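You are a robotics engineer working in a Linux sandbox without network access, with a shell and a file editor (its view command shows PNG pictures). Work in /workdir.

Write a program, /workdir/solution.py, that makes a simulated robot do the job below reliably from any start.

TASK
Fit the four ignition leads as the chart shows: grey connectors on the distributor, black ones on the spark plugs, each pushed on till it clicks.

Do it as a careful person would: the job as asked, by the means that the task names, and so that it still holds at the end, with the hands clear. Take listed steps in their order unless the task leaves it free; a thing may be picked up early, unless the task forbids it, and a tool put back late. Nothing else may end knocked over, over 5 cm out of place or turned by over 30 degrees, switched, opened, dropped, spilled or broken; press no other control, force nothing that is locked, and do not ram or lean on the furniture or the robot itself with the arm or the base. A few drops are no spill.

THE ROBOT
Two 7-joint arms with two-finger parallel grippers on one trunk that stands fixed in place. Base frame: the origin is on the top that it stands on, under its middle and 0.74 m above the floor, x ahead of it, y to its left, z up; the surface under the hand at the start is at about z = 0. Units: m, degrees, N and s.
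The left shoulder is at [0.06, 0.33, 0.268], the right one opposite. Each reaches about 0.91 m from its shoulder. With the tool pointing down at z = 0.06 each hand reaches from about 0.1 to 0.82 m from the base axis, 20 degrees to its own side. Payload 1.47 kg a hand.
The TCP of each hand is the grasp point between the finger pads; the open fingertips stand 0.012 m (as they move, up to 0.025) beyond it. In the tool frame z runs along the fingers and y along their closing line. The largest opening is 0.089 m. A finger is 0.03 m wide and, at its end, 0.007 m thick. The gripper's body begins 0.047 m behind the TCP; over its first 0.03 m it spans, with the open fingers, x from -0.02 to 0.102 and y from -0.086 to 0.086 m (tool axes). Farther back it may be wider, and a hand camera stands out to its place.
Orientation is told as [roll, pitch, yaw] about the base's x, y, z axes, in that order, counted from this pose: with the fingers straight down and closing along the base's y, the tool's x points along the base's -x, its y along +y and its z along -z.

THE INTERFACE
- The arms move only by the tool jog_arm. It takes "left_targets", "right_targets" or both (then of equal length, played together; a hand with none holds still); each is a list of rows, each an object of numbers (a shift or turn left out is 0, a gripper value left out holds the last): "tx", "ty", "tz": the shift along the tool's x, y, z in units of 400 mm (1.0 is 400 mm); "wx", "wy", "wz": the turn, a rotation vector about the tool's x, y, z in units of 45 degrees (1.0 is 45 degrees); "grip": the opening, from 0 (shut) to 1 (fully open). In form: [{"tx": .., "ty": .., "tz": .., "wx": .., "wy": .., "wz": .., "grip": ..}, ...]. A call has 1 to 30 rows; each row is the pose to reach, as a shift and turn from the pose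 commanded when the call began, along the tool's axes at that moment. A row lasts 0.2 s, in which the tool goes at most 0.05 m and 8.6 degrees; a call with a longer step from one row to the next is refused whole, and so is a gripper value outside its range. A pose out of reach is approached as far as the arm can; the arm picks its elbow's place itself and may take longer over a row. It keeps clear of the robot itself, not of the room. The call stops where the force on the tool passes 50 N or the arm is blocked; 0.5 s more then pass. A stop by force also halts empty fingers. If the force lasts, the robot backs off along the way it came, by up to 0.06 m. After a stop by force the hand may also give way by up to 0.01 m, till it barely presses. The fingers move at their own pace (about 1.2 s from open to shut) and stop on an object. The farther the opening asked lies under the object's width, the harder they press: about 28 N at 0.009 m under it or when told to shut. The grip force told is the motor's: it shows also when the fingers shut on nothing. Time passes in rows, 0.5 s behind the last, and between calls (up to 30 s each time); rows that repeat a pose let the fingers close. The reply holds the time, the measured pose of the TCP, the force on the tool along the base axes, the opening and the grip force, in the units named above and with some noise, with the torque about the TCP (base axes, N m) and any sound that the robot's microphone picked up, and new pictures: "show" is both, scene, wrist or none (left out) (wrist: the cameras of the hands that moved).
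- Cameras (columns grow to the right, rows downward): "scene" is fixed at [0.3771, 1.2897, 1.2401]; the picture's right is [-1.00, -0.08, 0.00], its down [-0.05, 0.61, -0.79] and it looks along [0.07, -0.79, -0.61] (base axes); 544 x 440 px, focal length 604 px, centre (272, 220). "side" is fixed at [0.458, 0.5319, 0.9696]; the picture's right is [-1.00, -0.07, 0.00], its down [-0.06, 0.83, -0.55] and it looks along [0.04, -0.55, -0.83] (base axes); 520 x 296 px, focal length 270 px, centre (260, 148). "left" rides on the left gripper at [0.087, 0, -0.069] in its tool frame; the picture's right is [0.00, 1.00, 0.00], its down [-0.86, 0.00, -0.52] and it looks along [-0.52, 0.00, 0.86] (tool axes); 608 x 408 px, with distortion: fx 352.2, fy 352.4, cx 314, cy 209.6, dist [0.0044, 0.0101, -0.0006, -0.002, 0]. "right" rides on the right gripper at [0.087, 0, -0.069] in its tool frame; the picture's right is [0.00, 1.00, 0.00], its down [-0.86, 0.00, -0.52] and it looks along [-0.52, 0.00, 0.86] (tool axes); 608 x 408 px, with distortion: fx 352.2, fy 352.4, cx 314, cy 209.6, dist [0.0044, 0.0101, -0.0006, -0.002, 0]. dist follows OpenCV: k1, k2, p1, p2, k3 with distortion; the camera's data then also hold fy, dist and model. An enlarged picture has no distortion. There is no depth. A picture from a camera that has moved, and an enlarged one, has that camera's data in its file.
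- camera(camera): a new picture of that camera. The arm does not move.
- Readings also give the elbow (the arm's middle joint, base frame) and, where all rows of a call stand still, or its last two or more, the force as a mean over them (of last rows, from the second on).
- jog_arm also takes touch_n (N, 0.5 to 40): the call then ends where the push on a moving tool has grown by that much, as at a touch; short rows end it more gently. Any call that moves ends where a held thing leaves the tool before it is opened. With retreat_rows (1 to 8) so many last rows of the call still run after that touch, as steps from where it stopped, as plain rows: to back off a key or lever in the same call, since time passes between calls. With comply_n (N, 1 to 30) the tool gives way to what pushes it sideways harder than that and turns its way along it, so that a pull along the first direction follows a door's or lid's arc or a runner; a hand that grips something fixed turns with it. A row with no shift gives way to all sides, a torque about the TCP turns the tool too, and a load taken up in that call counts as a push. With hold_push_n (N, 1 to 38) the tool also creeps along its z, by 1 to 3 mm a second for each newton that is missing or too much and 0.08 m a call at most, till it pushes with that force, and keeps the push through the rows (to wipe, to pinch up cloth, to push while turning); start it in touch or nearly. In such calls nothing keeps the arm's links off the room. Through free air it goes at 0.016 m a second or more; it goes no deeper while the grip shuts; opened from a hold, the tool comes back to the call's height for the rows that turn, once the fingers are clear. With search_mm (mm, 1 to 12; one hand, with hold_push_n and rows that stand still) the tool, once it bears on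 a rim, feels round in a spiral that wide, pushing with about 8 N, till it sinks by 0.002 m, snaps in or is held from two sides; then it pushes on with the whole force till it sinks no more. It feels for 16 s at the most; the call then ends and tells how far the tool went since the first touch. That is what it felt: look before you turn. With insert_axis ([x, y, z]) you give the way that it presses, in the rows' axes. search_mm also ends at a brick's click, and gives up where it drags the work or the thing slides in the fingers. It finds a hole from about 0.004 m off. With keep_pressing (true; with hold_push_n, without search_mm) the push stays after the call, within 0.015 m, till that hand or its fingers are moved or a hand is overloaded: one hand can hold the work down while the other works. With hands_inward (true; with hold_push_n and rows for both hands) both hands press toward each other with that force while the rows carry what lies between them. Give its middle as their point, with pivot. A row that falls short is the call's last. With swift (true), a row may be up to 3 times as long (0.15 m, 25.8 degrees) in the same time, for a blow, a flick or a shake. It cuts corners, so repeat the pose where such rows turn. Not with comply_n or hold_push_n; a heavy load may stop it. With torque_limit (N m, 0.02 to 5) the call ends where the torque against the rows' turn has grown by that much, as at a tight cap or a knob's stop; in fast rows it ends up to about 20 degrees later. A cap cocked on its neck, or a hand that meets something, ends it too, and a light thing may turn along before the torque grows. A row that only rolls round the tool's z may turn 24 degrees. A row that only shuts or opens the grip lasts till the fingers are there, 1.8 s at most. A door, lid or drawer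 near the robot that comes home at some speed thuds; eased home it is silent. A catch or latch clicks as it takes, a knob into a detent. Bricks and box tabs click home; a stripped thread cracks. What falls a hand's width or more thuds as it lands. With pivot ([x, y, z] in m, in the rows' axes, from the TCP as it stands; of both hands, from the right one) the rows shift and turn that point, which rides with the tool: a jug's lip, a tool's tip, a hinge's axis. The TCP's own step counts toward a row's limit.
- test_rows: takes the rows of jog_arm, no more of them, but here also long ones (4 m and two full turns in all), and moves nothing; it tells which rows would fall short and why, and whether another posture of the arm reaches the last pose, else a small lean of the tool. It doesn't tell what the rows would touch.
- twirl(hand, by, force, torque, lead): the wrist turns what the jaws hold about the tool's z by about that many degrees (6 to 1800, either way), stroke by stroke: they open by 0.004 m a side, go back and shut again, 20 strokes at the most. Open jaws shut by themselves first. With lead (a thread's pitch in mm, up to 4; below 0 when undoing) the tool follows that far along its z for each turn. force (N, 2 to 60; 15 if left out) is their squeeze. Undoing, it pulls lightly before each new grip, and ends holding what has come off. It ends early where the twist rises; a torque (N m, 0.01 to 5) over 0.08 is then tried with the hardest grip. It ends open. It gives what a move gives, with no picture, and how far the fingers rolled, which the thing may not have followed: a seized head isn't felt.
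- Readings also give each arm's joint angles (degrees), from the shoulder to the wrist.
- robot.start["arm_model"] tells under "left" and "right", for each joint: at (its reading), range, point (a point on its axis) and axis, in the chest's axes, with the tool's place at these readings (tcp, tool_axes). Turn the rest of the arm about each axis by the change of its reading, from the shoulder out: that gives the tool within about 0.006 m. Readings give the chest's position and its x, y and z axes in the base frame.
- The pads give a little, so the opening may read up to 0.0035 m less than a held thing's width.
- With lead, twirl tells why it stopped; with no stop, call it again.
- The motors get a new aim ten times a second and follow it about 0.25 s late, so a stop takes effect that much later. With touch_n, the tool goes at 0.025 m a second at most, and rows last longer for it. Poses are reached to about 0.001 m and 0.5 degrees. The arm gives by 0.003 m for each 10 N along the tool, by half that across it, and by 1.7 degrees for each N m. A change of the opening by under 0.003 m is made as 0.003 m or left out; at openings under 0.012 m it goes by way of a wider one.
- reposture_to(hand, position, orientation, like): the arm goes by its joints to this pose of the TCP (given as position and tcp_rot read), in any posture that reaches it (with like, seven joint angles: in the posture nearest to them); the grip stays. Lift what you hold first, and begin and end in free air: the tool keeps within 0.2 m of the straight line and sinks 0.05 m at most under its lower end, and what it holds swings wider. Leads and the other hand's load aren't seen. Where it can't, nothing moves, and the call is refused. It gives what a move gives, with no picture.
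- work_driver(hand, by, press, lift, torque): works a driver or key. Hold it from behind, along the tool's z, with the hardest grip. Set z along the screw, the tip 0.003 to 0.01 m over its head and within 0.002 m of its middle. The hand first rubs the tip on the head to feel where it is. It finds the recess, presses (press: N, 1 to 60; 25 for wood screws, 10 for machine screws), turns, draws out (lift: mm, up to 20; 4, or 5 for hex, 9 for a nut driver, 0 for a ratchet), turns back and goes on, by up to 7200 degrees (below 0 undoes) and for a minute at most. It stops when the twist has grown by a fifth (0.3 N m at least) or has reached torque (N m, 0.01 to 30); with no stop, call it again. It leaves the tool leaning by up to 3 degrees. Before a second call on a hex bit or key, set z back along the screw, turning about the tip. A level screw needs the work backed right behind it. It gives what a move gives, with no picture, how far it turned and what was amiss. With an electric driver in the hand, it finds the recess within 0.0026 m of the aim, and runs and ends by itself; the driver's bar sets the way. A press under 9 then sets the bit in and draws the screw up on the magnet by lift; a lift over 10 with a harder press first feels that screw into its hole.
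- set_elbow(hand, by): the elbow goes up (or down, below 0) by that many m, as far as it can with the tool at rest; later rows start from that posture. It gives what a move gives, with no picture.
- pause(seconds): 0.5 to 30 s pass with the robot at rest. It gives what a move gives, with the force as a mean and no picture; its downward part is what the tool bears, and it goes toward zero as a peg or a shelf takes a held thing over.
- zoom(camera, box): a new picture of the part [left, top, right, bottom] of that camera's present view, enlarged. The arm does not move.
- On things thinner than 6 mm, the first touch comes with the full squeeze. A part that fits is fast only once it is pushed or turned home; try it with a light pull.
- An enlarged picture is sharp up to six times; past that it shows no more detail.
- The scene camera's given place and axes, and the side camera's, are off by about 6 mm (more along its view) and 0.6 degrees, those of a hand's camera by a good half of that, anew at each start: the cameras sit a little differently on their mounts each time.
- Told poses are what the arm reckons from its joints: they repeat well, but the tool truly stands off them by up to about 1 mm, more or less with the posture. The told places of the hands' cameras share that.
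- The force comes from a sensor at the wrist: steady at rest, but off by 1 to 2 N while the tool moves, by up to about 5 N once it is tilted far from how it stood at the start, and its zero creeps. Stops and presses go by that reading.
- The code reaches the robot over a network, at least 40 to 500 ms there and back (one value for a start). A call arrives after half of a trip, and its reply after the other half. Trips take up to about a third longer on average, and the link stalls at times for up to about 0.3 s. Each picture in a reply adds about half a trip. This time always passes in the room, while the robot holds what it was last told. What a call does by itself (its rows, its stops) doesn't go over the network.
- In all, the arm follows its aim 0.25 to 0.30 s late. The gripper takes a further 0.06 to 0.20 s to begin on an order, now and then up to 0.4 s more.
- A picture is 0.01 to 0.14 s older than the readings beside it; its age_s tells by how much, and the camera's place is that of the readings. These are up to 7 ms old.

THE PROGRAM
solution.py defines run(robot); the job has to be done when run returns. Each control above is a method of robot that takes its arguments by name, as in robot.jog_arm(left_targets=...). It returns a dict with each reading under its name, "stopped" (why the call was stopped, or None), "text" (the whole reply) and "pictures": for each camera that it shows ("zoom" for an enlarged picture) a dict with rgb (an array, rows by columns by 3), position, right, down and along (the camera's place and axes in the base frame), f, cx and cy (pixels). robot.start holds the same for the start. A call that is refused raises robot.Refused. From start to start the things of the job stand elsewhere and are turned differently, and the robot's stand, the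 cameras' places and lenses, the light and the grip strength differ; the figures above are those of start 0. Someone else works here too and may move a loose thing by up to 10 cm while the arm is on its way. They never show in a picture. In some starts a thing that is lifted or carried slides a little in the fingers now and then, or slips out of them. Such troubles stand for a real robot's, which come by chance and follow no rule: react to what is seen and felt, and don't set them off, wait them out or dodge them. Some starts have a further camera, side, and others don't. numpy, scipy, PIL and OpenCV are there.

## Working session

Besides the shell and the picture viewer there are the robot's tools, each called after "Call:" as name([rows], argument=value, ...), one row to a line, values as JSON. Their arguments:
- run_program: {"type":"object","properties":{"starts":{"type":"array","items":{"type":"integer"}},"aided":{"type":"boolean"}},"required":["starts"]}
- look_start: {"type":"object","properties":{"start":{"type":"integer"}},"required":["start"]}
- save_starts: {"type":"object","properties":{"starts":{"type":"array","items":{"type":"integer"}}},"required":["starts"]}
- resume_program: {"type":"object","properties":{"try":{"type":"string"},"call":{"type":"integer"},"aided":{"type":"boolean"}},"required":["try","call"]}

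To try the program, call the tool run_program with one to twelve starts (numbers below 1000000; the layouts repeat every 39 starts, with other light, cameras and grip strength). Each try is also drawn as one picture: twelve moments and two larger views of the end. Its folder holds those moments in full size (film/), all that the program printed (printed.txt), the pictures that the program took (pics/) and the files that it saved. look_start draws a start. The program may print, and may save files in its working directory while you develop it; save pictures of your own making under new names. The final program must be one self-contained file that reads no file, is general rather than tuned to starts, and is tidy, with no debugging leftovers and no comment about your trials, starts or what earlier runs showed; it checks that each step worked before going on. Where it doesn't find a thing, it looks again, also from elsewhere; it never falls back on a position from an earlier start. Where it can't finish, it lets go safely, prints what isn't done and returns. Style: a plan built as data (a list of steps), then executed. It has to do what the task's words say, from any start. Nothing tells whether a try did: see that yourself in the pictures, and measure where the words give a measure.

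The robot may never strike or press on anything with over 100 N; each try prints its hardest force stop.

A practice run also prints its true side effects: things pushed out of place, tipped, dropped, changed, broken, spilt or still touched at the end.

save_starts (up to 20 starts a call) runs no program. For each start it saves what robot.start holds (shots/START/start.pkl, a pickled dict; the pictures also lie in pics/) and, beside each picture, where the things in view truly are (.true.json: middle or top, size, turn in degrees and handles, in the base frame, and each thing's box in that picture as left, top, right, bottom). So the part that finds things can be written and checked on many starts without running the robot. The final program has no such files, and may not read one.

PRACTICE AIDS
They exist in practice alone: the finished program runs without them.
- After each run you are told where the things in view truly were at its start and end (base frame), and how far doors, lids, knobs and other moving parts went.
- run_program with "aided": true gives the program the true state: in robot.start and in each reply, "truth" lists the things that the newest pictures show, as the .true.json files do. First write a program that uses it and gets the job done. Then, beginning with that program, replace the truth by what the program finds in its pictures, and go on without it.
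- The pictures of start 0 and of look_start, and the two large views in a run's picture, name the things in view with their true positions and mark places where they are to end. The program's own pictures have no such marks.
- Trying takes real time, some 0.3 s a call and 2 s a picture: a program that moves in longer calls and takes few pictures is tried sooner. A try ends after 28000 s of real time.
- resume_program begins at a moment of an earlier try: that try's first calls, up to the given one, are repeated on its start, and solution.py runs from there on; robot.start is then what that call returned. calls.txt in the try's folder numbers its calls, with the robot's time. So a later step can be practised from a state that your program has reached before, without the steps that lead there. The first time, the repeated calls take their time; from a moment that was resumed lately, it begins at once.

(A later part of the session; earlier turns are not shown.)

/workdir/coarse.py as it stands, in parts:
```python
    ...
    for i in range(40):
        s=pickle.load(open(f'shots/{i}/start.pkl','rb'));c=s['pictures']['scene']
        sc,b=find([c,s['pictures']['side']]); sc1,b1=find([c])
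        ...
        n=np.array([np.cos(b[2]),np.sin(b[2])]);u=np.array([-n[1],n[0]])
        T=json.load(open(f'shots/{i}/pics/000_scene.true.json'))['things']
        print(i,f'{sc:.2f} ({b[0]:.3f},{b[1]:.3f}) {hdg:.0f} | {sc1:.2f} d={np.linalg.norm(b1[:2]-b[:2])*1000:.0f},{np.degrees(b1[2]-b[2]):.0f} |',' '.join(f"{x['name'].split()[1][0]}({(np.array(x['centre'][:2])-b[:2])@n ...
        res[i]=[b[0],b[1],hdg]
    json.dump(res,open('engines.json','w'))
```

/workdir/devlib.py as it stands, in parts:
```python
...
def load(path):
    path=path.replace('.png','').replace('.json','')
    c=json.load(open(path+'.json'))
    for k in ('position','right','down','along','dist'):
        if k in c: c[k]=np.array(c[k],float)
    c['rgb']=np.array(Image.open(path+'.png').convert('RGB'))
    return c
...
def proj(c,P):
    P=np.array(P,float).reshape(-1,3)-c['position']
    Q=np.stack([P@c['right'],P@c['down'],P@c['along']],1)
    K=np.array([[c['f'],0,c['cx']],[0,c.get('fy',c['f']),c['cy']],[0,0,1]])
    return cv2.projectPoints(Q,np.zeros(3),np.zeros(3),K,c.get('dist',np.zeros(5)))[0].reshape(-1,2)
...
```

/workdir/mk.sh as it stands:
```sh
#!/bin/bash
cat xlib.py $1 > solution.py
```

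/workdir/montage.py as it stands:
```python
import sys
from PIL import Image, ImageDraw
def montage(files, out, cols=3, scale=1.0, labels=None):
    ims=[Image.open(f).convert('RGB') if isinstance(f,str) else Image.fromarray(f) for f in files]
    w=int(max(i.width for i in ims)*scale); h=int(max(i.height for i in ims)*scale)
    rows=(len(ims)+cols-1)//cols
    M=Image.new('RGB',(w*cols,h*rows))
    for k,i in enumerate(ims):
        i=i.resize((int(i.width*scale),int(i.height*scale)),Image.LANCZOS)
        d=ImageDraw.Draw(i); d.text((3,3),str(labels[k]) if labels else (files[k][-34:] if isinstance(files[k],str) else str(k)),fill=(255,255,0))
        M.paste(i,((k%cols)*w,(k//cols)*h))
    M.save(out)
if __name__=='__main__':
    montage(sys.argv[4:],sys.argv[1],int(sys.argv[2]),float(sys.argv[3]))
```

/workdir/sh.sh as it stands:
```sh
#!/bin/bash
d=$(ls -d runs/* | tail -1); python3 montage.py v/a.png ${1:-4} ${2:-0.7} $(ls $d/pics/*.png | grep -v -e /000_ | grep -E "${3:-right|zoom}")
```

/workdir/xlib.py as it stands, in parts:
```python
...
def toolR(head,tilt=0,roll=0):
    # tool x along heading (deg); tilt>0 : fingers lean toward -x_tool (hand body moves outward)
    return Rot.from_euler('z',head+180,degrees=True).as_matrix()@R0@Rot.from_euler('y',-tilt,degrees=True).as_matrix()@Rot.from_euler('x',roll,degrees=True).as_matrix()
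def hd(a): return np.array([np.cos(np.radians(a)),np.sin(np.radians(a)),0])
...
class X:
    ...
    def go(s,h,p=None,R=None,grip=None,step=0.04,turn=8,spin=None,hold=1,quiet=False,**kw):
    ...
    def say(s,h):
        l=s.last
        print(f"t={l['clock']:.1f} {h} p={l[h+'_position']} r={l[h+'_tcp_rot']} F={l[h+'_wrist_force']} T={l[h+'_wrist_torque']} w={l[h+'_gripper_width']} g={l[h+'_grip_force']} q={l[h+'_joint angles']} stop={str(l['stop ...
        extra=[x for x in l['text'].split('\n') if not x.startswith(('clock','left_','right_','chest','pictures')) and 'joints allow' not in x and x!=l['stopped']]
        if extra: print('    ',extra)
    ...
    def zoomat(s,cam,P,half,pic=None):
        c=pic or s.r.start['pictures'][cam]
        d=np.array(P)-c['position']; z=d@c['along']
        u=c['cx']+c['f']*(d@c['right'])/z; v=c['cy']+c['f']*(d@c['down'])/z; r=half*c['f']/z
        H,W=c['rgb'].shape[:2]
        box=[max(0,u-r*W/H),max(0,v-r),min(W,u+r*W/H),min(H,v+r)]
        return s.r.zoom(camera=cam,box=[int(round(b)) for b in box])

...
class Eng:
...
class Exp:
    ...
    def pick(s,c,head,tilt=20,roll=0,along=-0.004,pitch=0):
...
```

View /workdir/runs/011_start1/film.png

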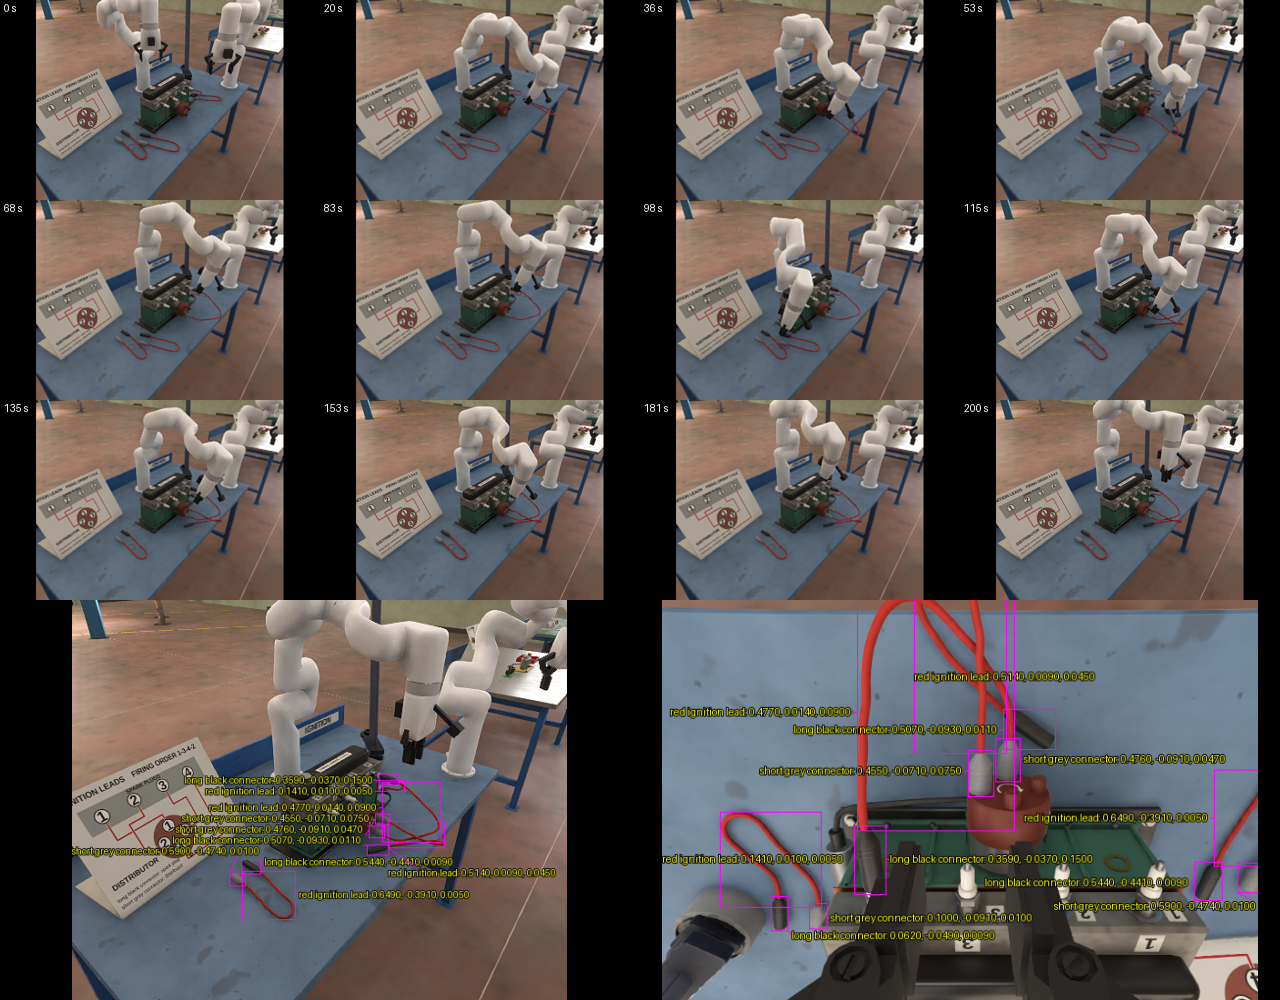

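```bash
cd /workdir; cat > e8.py <<'EOF'
def run(robot):
    E=Eng((0.4695,-0.0955),44.6); e=Exp(robot,E,'left'); x=e.x; h='left'
    x.go('right',[0.45,-0.45,0.4],quiet=True)
    x.go(h,[0.3,0.1,0.33],toolR(78),spin=1,grip=0.036/0.089)
    x.go(h,[0.186,0.03,0.25])
    e.pick([0.186,0.018,0.009],78,along=-0.008)
    def put(c,head,pitch,roll,**kw):
        A=toolR(head,pitch)@Rot.from_euler('x',roll,degrees=True).as_matrix(); R=A@e.rel[1].T
        x.go(h,np.array(c)-R@e.rel[0],R,step=0.02,turn=5,quiet=True)
        for k in range(kw.get('n',1)):
            x.last=robot.pause(seconds=1); x.last=robot.camera(camera='scene')
            T=x.last['truth']
            b=min((t for t in T if 'black' in t['name']),key=lambda t:np.linalg.norm(np.array(t['centre'])-c))
            g=min((t for t in T if 'grey' in t['name']),key=lambda t:np.linalg.norm(np.array(t['centre'])-np.array(c)+[0,0,0.1])+(1 if t['centre'][2]<0.012 else 0))
            d=np.array(g['centre'])-b['centre']
            print('pitch',pitch,'roll',roll,'held',b['centre'],b['yaw'],b['tilt'],'free',np.array([d@hd(head),d@hd(head+90),d[2]]),(g['yaw']-90-head+180)%360-180,g['tilt'],x.last.get('left_joint angles'))
        x.zoomat('scene',np.array(c)-[0,0,0.1],0.22)
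    put([0.22,0.05,0.1],60,0,0)
    put([0.26,0.08,0.18],45,0,0)
    put([0.28,0.10,0.25],45,0,0)
    put([0.28,0.10,0.33],45,0,0,n=4)
    put([0.28,0.10,0.33],45,-20,0)
    put([0.28,0.10,0.33],45,0,-45)
    put([0.28,0.10,0.33],45,0,45)
    put([0.28,0.10,0.36],45,25,0)
    put([0.28,0.10,0.36],45,45,0)
    put([0.28,0.10,0.36],45,70,0,n=3)
EOF
./mk.sh e8.py
```

```text
(no output)
```

Call:
run_program(starts=[1], aided=true)

```text
start 1: the program ran to its end; ended at 74 s after 58 calls; force stops 0; side effects: ign lead plug is still touched; ign lead is still touched; picture: runs/012_start1/film.png
truly, at the start (base frame, m): red ignition lead middle [0.649, -0.391, 0.005]; short grey connector middle [0.59, -0.474, 0.01], turned 135.0 degrees; long black connector middle [0.544, -0.441, 0.009], turned 135.0 degrees; red ignition lead middle [0.64, -0.248, 0.005]; short grey connector middle [0.625, -0.351, 0.01], turned 156.0 degrees; long black connector middle [0.569, -0.338, 0.009], turned 156.0 degrees; red ignition lead middle [0.235, 0.121, 0.005]; short grey connector middle [0.242, 0.017, 0.01], turned 168.0 degrees; long black connector middle [0.186, 0.018, 0.009], turned 168.0 degrees; red ignition lead middle [0.141, 0.01, 0.005]
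truly, at the end (base frame, m): red ignition lead middle [0.649, -0.391, 0.005]; short grey connector middle [0.59, -0.474, 0.01], turned 135.0 degrees; long black connector middle [0.544, -0.441, 0.009], turned 135.0 degrees; red ignition lead middle [0.64, -0.248, 0.005]; short grey connector middle [0.625, -0.351, 0.01], turned 156.0 degrees; long black connector middle [0.569, -0.338, 0.009], turned 156.0 degrees; red ignition lead middle [0.303, 0.128, 0.187]; short grey connector middle [0.354, 0.064, 0.04], turned -68.0 degrees; long black connector middle [0.28, 0.1, 0.361], turned 135.0 degrees; red ignition lead middle [0.234, 0.073, 0.313]; short grey connector middle [0.161, 0.033, 0.363], turned 20.0 degrees; long black connector middle [0.176, 0.018, 0.195], turned 40.0 degrees; wiring chart middle [0.462, -0.674, 0.133], turned 142.0 degrees
t=10.1 left p=[0.3, 0.1004, 0.3302] r=[0.0, 0.0, -102.0] F=[0.5, 0.0, -0.5] T=[0.0, 0.07, 0.0] w=0.0359 g=0.1 q=[-6.6, -37.9, 35.9, 125.9, 21.1, 86.6, 99.8] stop=None
t=12.0 left p=[0.1856, 0.0298, 0.2496] r=[0.0, 0.1, -102.1] F=[0.1, 0.0, 0.1] T=[-0.01, 0.01, 0.0] w=0.0359 g=0.1 q=[4.1, -49.0, 48.3, 138.2, 34.6, 81.1, 112.2] stop=None
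  w 0.0172
pitch 0 roll 0 held [0.22, 0.05, 0.101] 149.0 90 free [-0.0027 -0.0454 -0.087 ] 2.0 81 None
pitch 0 roll 0 held [0.26, 0.079, 0.18] 135.0 90 free [ 0.0354 -0.0495 -0.159 ] 33.0 50 None
pitch 0 roll 0 held [0.28, 0.1, 0.25] 134.0 90 free [-0.0898  0.0318 -0.098 ] -107.0 15 None
pitch 0 roll 0 held [0.28, 0.1, 0.33] 134.0 90 free [-0.0898  0.0318 -0.099 ] -107.0 15 None
pitch 0 roll 0 held [0.28, 0.1, 0.33] 134.0 90 free [-0.0898  0.0318 -0.099 ] -107.0 15 None
pitch 0 roll 0 held [0.28, 0.1, 0.33] 134.0 90 free [-0.0898  0.0318 -0.099 ] -107.0 15 None
pitch 0 roll 0 held [0.28, 0.1, 0.33] 134.0 90 free [-0.0891  0.0311 -0.099 ] -107.0 15 None
pitch -20 roll 0 held [0.28, 0.099, 0.33] 134.0 70 free [-0.0672  0.0304 -0.114 ] -106.0 6 None
pitch 0 roll -45 held [0.28, 0.099, 0.33] 134.0 89 free [-0.087   0.0106 -0.106 ] -100.0 13 None
pitch 0 roll 45 held [0.28, 0.099, 0.33] 134.0 90 free [-0.0933  0.0438 -0.083 ] -106.0 18 None
pitch 25 roll 0 held [0.28, 0.099, 0.36] 134.0 115 free [-0.111   0.0304 -0.076 ] -102.0 26 None
pitch 45 roll 0 held [0.28, 0.1, 0.361] 135.0 135 free [-0.1252  0.029  -0.047 ] -105.0 38 None
pitch 70 roll 0 held [0.28, 0.1, 0.361] 135.0 159 free [-0.1315  0.0368  0.002 ] -115.0 57 None
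pitch 70 roll 0 held [0.28, 0.1, 0.361] 135.0 159 free [-0.1315  0.0368  0.002 ] -115.0 57 None
pitch 70 roll 0 held [0.28, 0.1, 0.361] 135.0 159 free [-0.1315  0.0368  0.002 ] -115.0 57 None
```

```bash
cd /workdir; ./sh.sh 4 0.85 'zoom|left'
```

```text
(no output)
```

View /workdir/v/a.png

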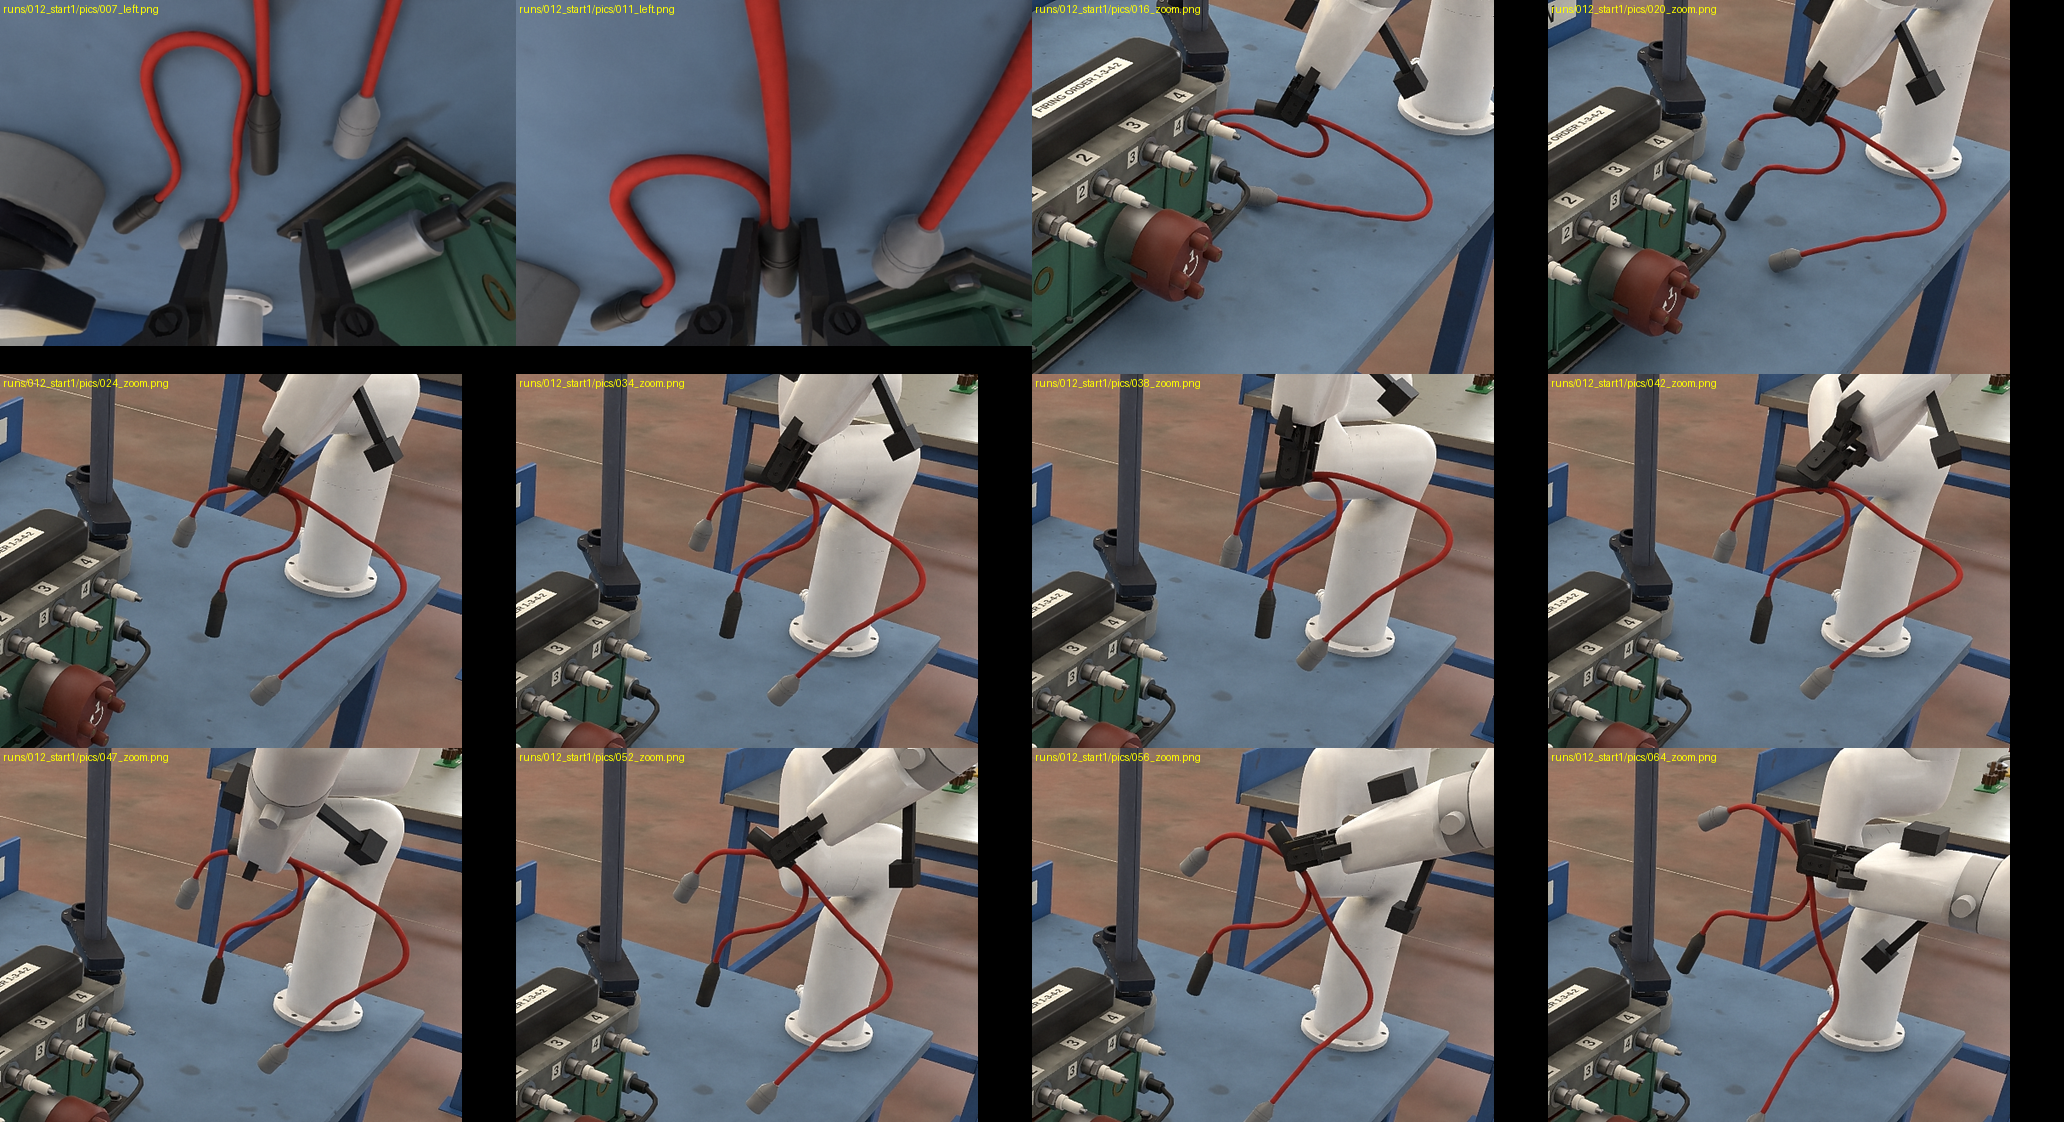

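```bash
cd /workdir
cat > topview.py <<'EOF'
from devlib import *
import pickle,sys
E=json.load(open('engines.json'))
ims=[]
for i in map(int,sys.argv[1:]):
    s=pickle.load(open(f'shots/{i}/start.pkl','rb'))
    x,y,h=E[str(i)]; h=np.radians(h); n=np.array([np.cos(h),np.sin(h),0]);u=np.array([-n[1],n[0],0]);O=np.array([x,y,0])
    res=0.0025
    U,N=np.meshgrid(np.arange(-.75,.8,res),np.arange(-.65,.3,res))
    P=O+N[...,None]*n+U[...,None]*u
    c=s['pictures']['scene']; uv=proj(c,P).reshape(*U.shape,2).astype(np.float32)
    im=cv2.remap(c['rgb'],uv[...,0],uv[...,1],cv2.INTER_LINEAR)
    px=lambda p:(int(((np.array([*p[:2],0])-O)@u+.75)/res),int(((np.array([*p[:2],0])-O)@n+.65)/res))
    for p,r in (((.06,.33),.065),((.06,-.33),.065),((0,0),.055)): cv2.circle(im,px(p),int(r/res),(255,255,0),1)
    cv2.rectangle(im,px(O-.22*n-.195*u),px(O-.077*n+.195*u),(0,255,0),1)
    cv2.circle(im,px(O),3,(0,255,0),-1)
    for t in json.load(open(f'shots/{i}/pics/000_scene.true.json'))['things']:
        if 'conn' in t['name']: cv2.circle(im,px(t['centre']),4,(255,0,255) if 'black' in t['name'] else (0,255,255),1)
    cv2.putText(im,str(i),(5,20),0,0.7,(255,255,0),2)
    ims.append(im)
while len(ims)%3: ims.append(ims[0]*0)
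Image.fromarray(np.vstack([np.hstack(ims[k:k+3]) for k in range(0,len(ims),3)])).save('v/a.png')
EOF
python3 topview.py 1 2 4 8 9 13 14 26 32
python3 -c "
import json,numpy as np
E=json.load(open('engines.json'))
for i in range(39):
    x,y,h=E[str(i)]; h=np.radians(h); n=np.array([np.cos(h),np.sin(h)]);u=np.array([-n[1],n[0]])
    f=lambda p:'(%.2f,%.2f)'%((np.array(p)-[x,y])@n,(np.array(p)-[x,y])@u)
    print(i,'%.0f'%np.degrees(h),f((.06,.33)),f((0,0)),f((.06,-.33)),end=' | ' if i%2==0 else '\n')
"
```

```text
0 47 (-0.02,0.59) (-0.30,0.41) (-0.50,0.14) | 1 46 (0.03,0.58) (-0.25,0.40) (-0.45,0.13)
2 44 (-0.05,0.56) (-0.32,0.36) (-0.50,0.08) | 3 46 (-0.03,0.58) (-0.31,0.40) (-0.51,0.12)
4 0 (-0.31,0.64) (-0.37,0.31) (-0.31,-0.02) | 5 46 (0.03,0.59) (-0.25,0.40) (-0.44,0.13)
6 1 (-0.28,0.65) (-0.35,0.32) (-0.30,-0.01) | 7 46 (0.03,0.60) (-0.25,0.41) (-0.44,0.14)
8 48 (0.05,0.61) (-0.24,0.43) (-0.45,0.16) | 9 48 (0.01,0.53) (-0.28,0.36) (-0.48,0.09)
10 68 (0.17,0.46) (-0.16,0.39) (-0.44,0.21) | 11 49 (0.05,0.59) (-0.23,0.42) (-0.44,0.15)
12 45 (0.02,0.59) (-0.26,0.40) (-0.45,0.13) | 13 44 (-0.00,0.65) (-0.27,0.45) (-0.46,0.17)
14 46 (-0.04,0.54) (-0.32,0.35) (-0.52,0.08) | 15 47 (-0.02,0.54) (-0.30,0.36) (-0.50,0.09)
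16 49 (-0.01,0.54) (-0.30,0.37) (-0.50,0.11) | 17 46 (-0.04,0.59) (-0.31,0.40) (-0.51,0.13)
18 45 (0.02,0.65) (-0.26,0.46) (-0.44,0.18) | 19 47 (-0.01,0.54) (-0.29,0.36) (-0.49,0.09)
20 51 (0.04,0.64) (-0.25,0.48) (-0.47,0.23) | 21 48 (-0.00,0.59) (-0.29,0.41) (-0.49,0.14)
22 55 (0.05,0.52) (-0.25,0.38) (-0.49,0.14) | 23 46 (0.03,0.59) (-0.25,0.40) (-0.45,0.13)
24 46 (0.03,0.65) (-0.25,0.46) (-0.45,0.19) | 25 45 (0.03,0.59) (-0.25,0.40) (-0.44,0.13)
26 46 (-0.03,0.64) (-0.31,0.45) (-0.50,0.18) | 27 45 (0.01,0.64) (-0.27,0.45) (-0.46,0.17)
28 45 (-0.03,0.63) (-0.31,0.44) (-0.50,0.17) | 29 45 (-0.05,0.59) (-0.32,0.40) (-0.51,0.12)
30 45 (-0.04,0.58) (-0.32,0.39) (-0.51,0.12) | 31 47 (-0.01,0.63) (-0.29,0.45) (-0.49,0.18)
32 0 (-0.30,0.53) (-0.36,0.20) (-0.31,-0.13) | 33 1 (-0.28,0.63) (-0.34,0.30) (-0.29,-0.03)
34 46 (-0.03,0.58) (-0.31,0.40) (-0.50,0.13) | 35 46 (-0.03,0.63) (-0.31,0.44) (-0.50,0.17)
36 44 (0.02,0.58) (-0.26,0.39) (-0.44,0.11) | 37 46 (0.04,0.58) (-0.24,0.40) (-0.44,0.13)
38 47 (-0.01,0.53) (-0.29,0.35) (-0.49,0.08) | 
```

View /workdir/v/a.png

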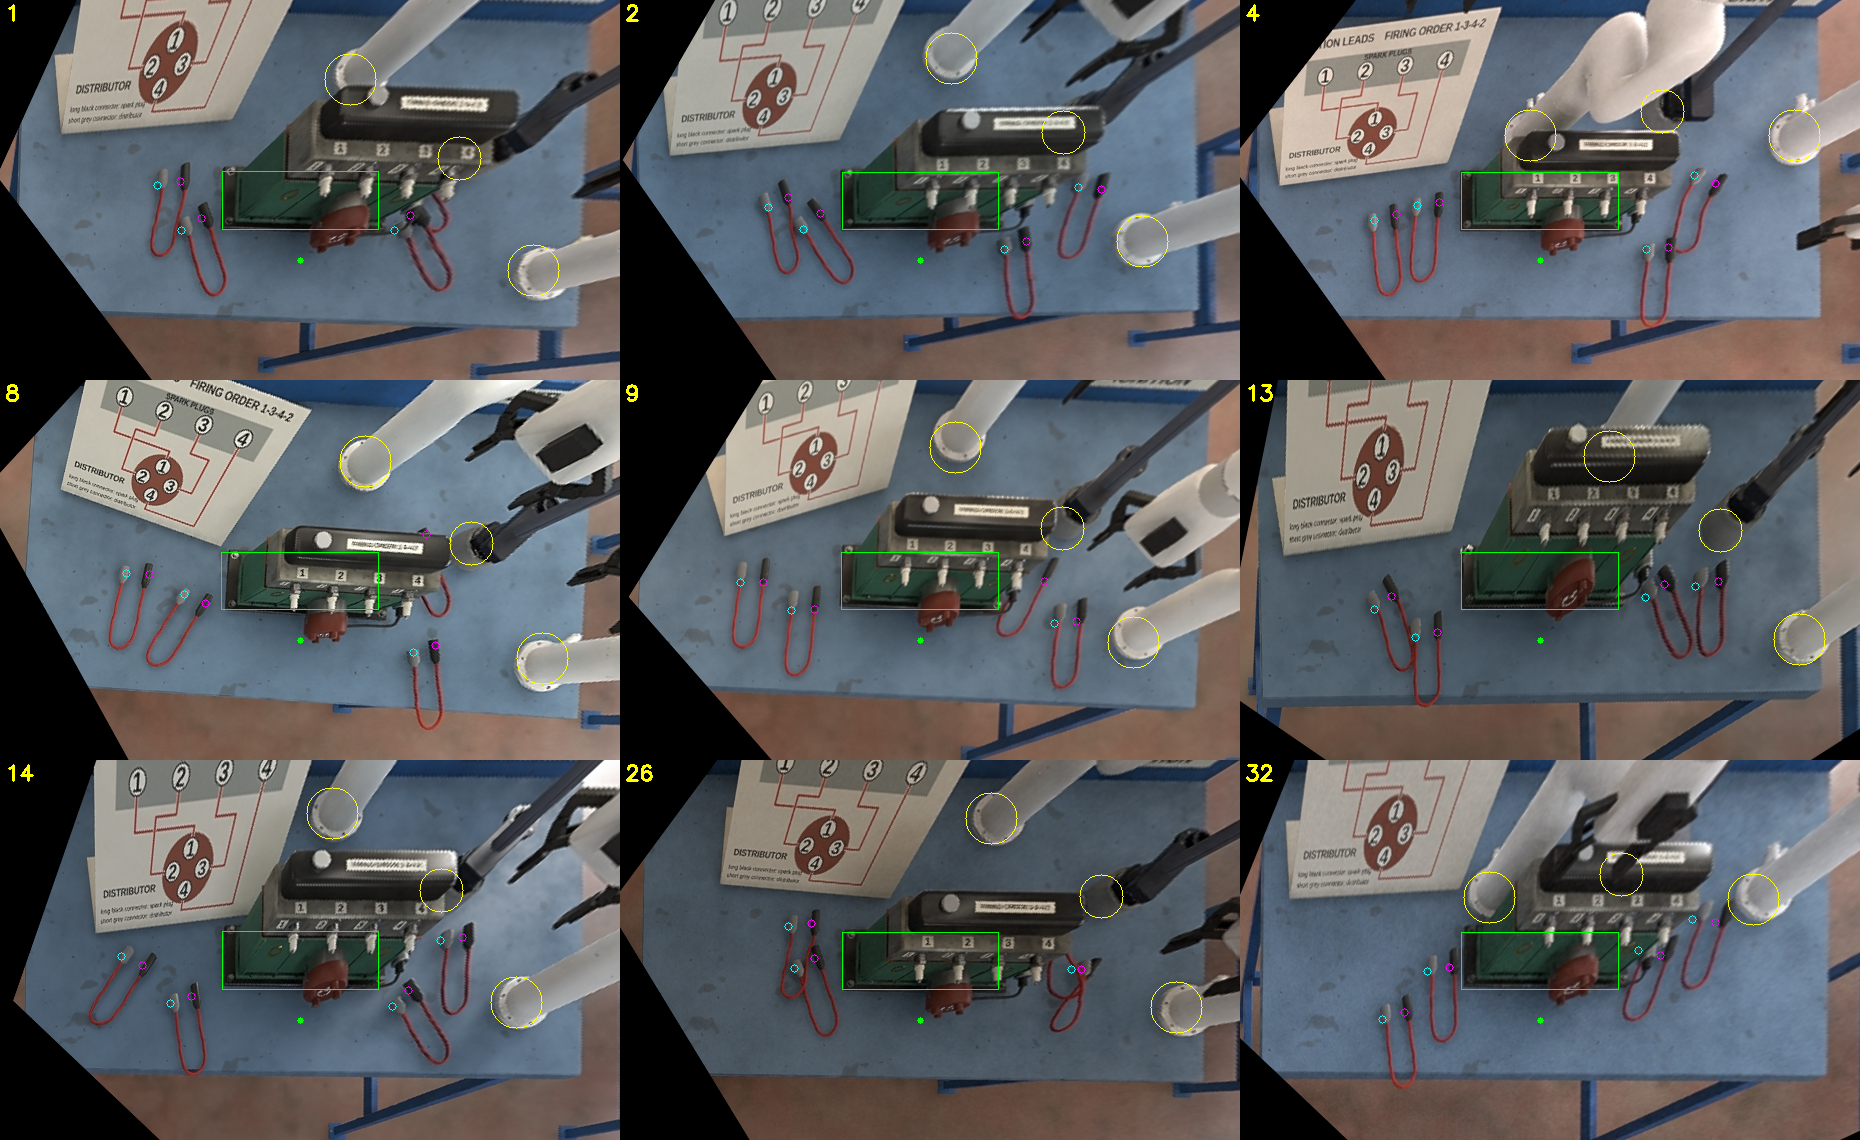

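```bash
cd /workdir
cat > e8.py <<'EOF'
def run(robot):
    E=Eng((0.4695,-0.0955),44.6); e=Exp(robot,E,'right'); x=e.x; h='right'
    x.go('left',[0.35,0.45,0.35],quiet=True)
    x.go(h,[0.57,-0.33,0.3],toolR(66),spin=-1,grip=0.036/0.089)
    e.pick([0.625,-0.351,0.01],66)
    def put(c,head,pitch,roll,look=True,**kw):
        A=toolR(head,pitch)@Rot.from_euler('x',roll,degrees=True).as_matrix(); R=A@e.rel[1].T
        x.go(h,np.array(c)-R@e.rel[0],R,step=0.02,turn=5,quiet=True); q=x.last['right_joint angles']
        if not look: return
        for k in range(kw.get('n',1)):
            x.last=robot.pause(seconds=1); x.last=robot.camera(camera='scene')
            T=x.last['truth']
            b=min((t for t in T if 'grey' in t['name']),key=lambda t:np.linalg.norm(np.array(t['centre'])-c))
            g=max((t for t in T if 'black' in t['name']),key=lambda t:t['centre'][2])
            d=np.array(g['centre'])-b['centre']
            print('head',head,'pitch',pitch,'roll',roll,'held',b['centre'],b['yaw'],b['tilt'],'free',np.array([d@hd(head),d@hd(head+90),d[2]]),(g['yaw']-90-head+180)%360-180,g['tilt'],q)
        x.zoomat('scene',np.array(c)-[0,0,0.1],0.22); robot.camera(camera='right')
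    put([0.62,-0.35,0.12],60,0,0,0)
    put([0.58,-0.36,0.3],45,-20,0,n=3)
    put([0.5,-0.33,0.46],45,-40,0)
    put([0.35,-0.1,0.46],20,-40,0)
    P=[0.27,0.07,0.38]
    put(P,0,-40,0)
    put(P,0,-20,0)
    put(P,0,0,0)
    put(P,0,0,30)
    put(P,0,-20,30)
    put(P,0,-40,30)
    put(P,0,-20,60)
    put(P,0,-20,0)
    put(P,0,-20,-30)
EOF
./mk.sh e8.py
```

```text
(no output)
```

Call:
run_program(starts=[1], aided=true)

```text
start 1: the program ran to its end; ended at 78 s after 71 calls; force stops 0; side effects: ign lead cap is still touched; picture: runs/013_start1/film.png
truly, at the start (base frame, m): red ignition lead middle [0.649, -0.391, 0.005]; short grey connector middle [0.59, -0.474, 0.01], turned 135.0 degrees; long black connector middle [0.544, -0.441, 0.009], turned 135.0 degrees; red ignition lead middle [0.64, -0.248, 0.005]; short grey connector middle [0.625, -0.351, 0.01], turned 156.0 degrees; long black connector middle [0.569, -0.338, 0.009], turned 156.0 degrees; red ignition lead middle [0.235, 0.121, 0.005]; short grey connector middle [0.242, 0.017, 0.01], turned 168.0 degrees; long black connector middle [0.186, 0.018, 0.009], turned 168.0 degrees; red ignition lead middle [0.141, 0.01, 0.005]
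truly, at the end (base frame, m): red ignition lead middle [0.649, -0.391, 0.005]; short grey connector middle [0.59, -0.474, 0.01], turned 135.0 degrees; long black connector middle [0.544, -0.441, 0.009], turned 135.0 degrees; red ignition lead middle [0.385, 0.082, 0.332]; short grey connector middle [0.268, 0.071, 0.38], turned 79.0 degrees; long black connector middle [0.347, 0.104, 0.188], turned 25.0 degrees; red ignition lead middle [0.235, 0.121, 0.005]; short grey connector middle [0.242, 0.017, 0.01], turned 168.0 degrees; long black connector middle [0.186, 0.018, 0.009], turned 168.0 degrees; red ignition lead middle [0.141, 0.01, 0.005]; short grey connector middle [0.1, -0.091, 0.01], turned 122.0 degrees; long black connector middle [0.062, -0.049, 0.009], turned 122.0 degrees
t=7.2 right p=[0.5702, -0.3301, 0.2993] r=[0.3, -0.1, -114.0] F=[-0.1, -0.1, 0.1] T=[0.01, -0.03, -0.01] w=0.0359 g=0.1 q=[44.2, 8.4, -47.6, 98.2, 6.2, 76.0, -70.6] stop=None
  w 0.0179
head 45 pitch -20 roll 0 held [0.579, -0.361, 0.3] 135.0 70 free [ 0.0785  0.0502 -0.183 ] -50.0 25 [44.5, 14.1, -55.0, 90.5, 11.7, 81.6, -56.4]
head 45 pitch -20 roll 0 held [0.579, -0.361, 0.3] 135.0 70 free [ 0.0764  0.0509 -0.183 ] -50.0 25 [44.5, 14.1, -55.0, 90.5, 11.7, 81.6, -56.4]
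head 45 pitch -20 roll 0 held [0.579, -0.361, 0.3] 135.0 70 free [ 0.0764  0.0509 -0.183 ] -50.0 25 [44.5, 14.1, -55.0, 90.5, 11.7, 81.6, -56.4]
head 45 pitch -40 roll 0 held [0.499, -0.331, 0.459] 135.0 50 free [ 0.0757  0.046  -0.139 ] -34.0 22 [50.3, -21.7, -43.9, 94.6, -2.6, 85.4, -38.6]
head 20 pitch -40 roll 0 held [0.349, -0.1, 0.459] 111.0 50 free [ 0.0743  0.0432 -0.138 ] -33.0 22 [42.8, -31.2, 0.5, 110.0, -7.6, 82.6, 23.0]
head 0 pitch -40 roll 0 held [0.268, 0.071, 0.379] 90.0 50 free [ 0.075  0.046 -0.138] -34.0 22 [40.5, -12.6, 27.7, 104.1, -12.8, 79.7, 69.7]
head 0 pitch -20 roll 0 held [0.268, 0.07, 0.38] 90.0 70 free [ 0.077  0.054 -0.182] -51.0 25 [38.2, -3.4, 22.6, 91.8, 1.4, 91.3, 61.0]
head 0 pitch 0 roll 0 held [0.269, 0.07, 0.38] 90.0 90 free [ 0.07   0.057 -0.224] -68.0 28 [34.5, 7.6, 19.6, 80.0, 14.1, 104.1, 56.2]
head 0 pitch 0 roll 30 held [0.269, 0.07, 0.38] 90.0 90 free [ 0.075  0.074 -0.212] -59.0 29 [28.8, -13.5, 12.2, 110.6, 38.9, 81.4, 29.7]
head 0 pitch -20 roll 30 held [0.268, 0.07, 0.38] 102.0 70 free [ 0.073  0.063 -0.163] -29.0 24 [32.5, -23.9, 15.6, 119.2, 29.2, 66.4, 29.6]
head 0 pitch -40 roll 30 held [0.269, 0.07, 0.38] 111.0 50 free [ 0.065  0.055 -0.116] -7.0 19 [31.3, -34.5, 23.6, 129.7, 21.2, 50.7, 30.6]
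head 0 pitch -20 roll 60 held [0.268, 0.07, 0.38] 120.0 70 free [ 0.065  0.057 -0.129] 9.0 22 [48.8, -30.9, -4.9, 137.0, 56.8, 53.0, -5.9]
head 0 pitch -20 roll 0 held [0.269, 0.07, 0.38] 90.0 70 free [ 0.081  0.054 -0.184] -52.0 24 [36.6, -3.5, 24.1, 92.0, 1.5, 91.1, 60.9]
head 0 pitch -20 roll -30 held [0.268, 0.071, 0.38] 79.0 70 free [ 0.079  0.035 -0.192] -65.0 25 [53.5, 30.5, 26.7, 48.0, -20.5, 131.3, 80.6]
```

```bash
cd /workdir; ./sh.sh 6 0.55 'zoom|right'
```

```text
(no output)
```

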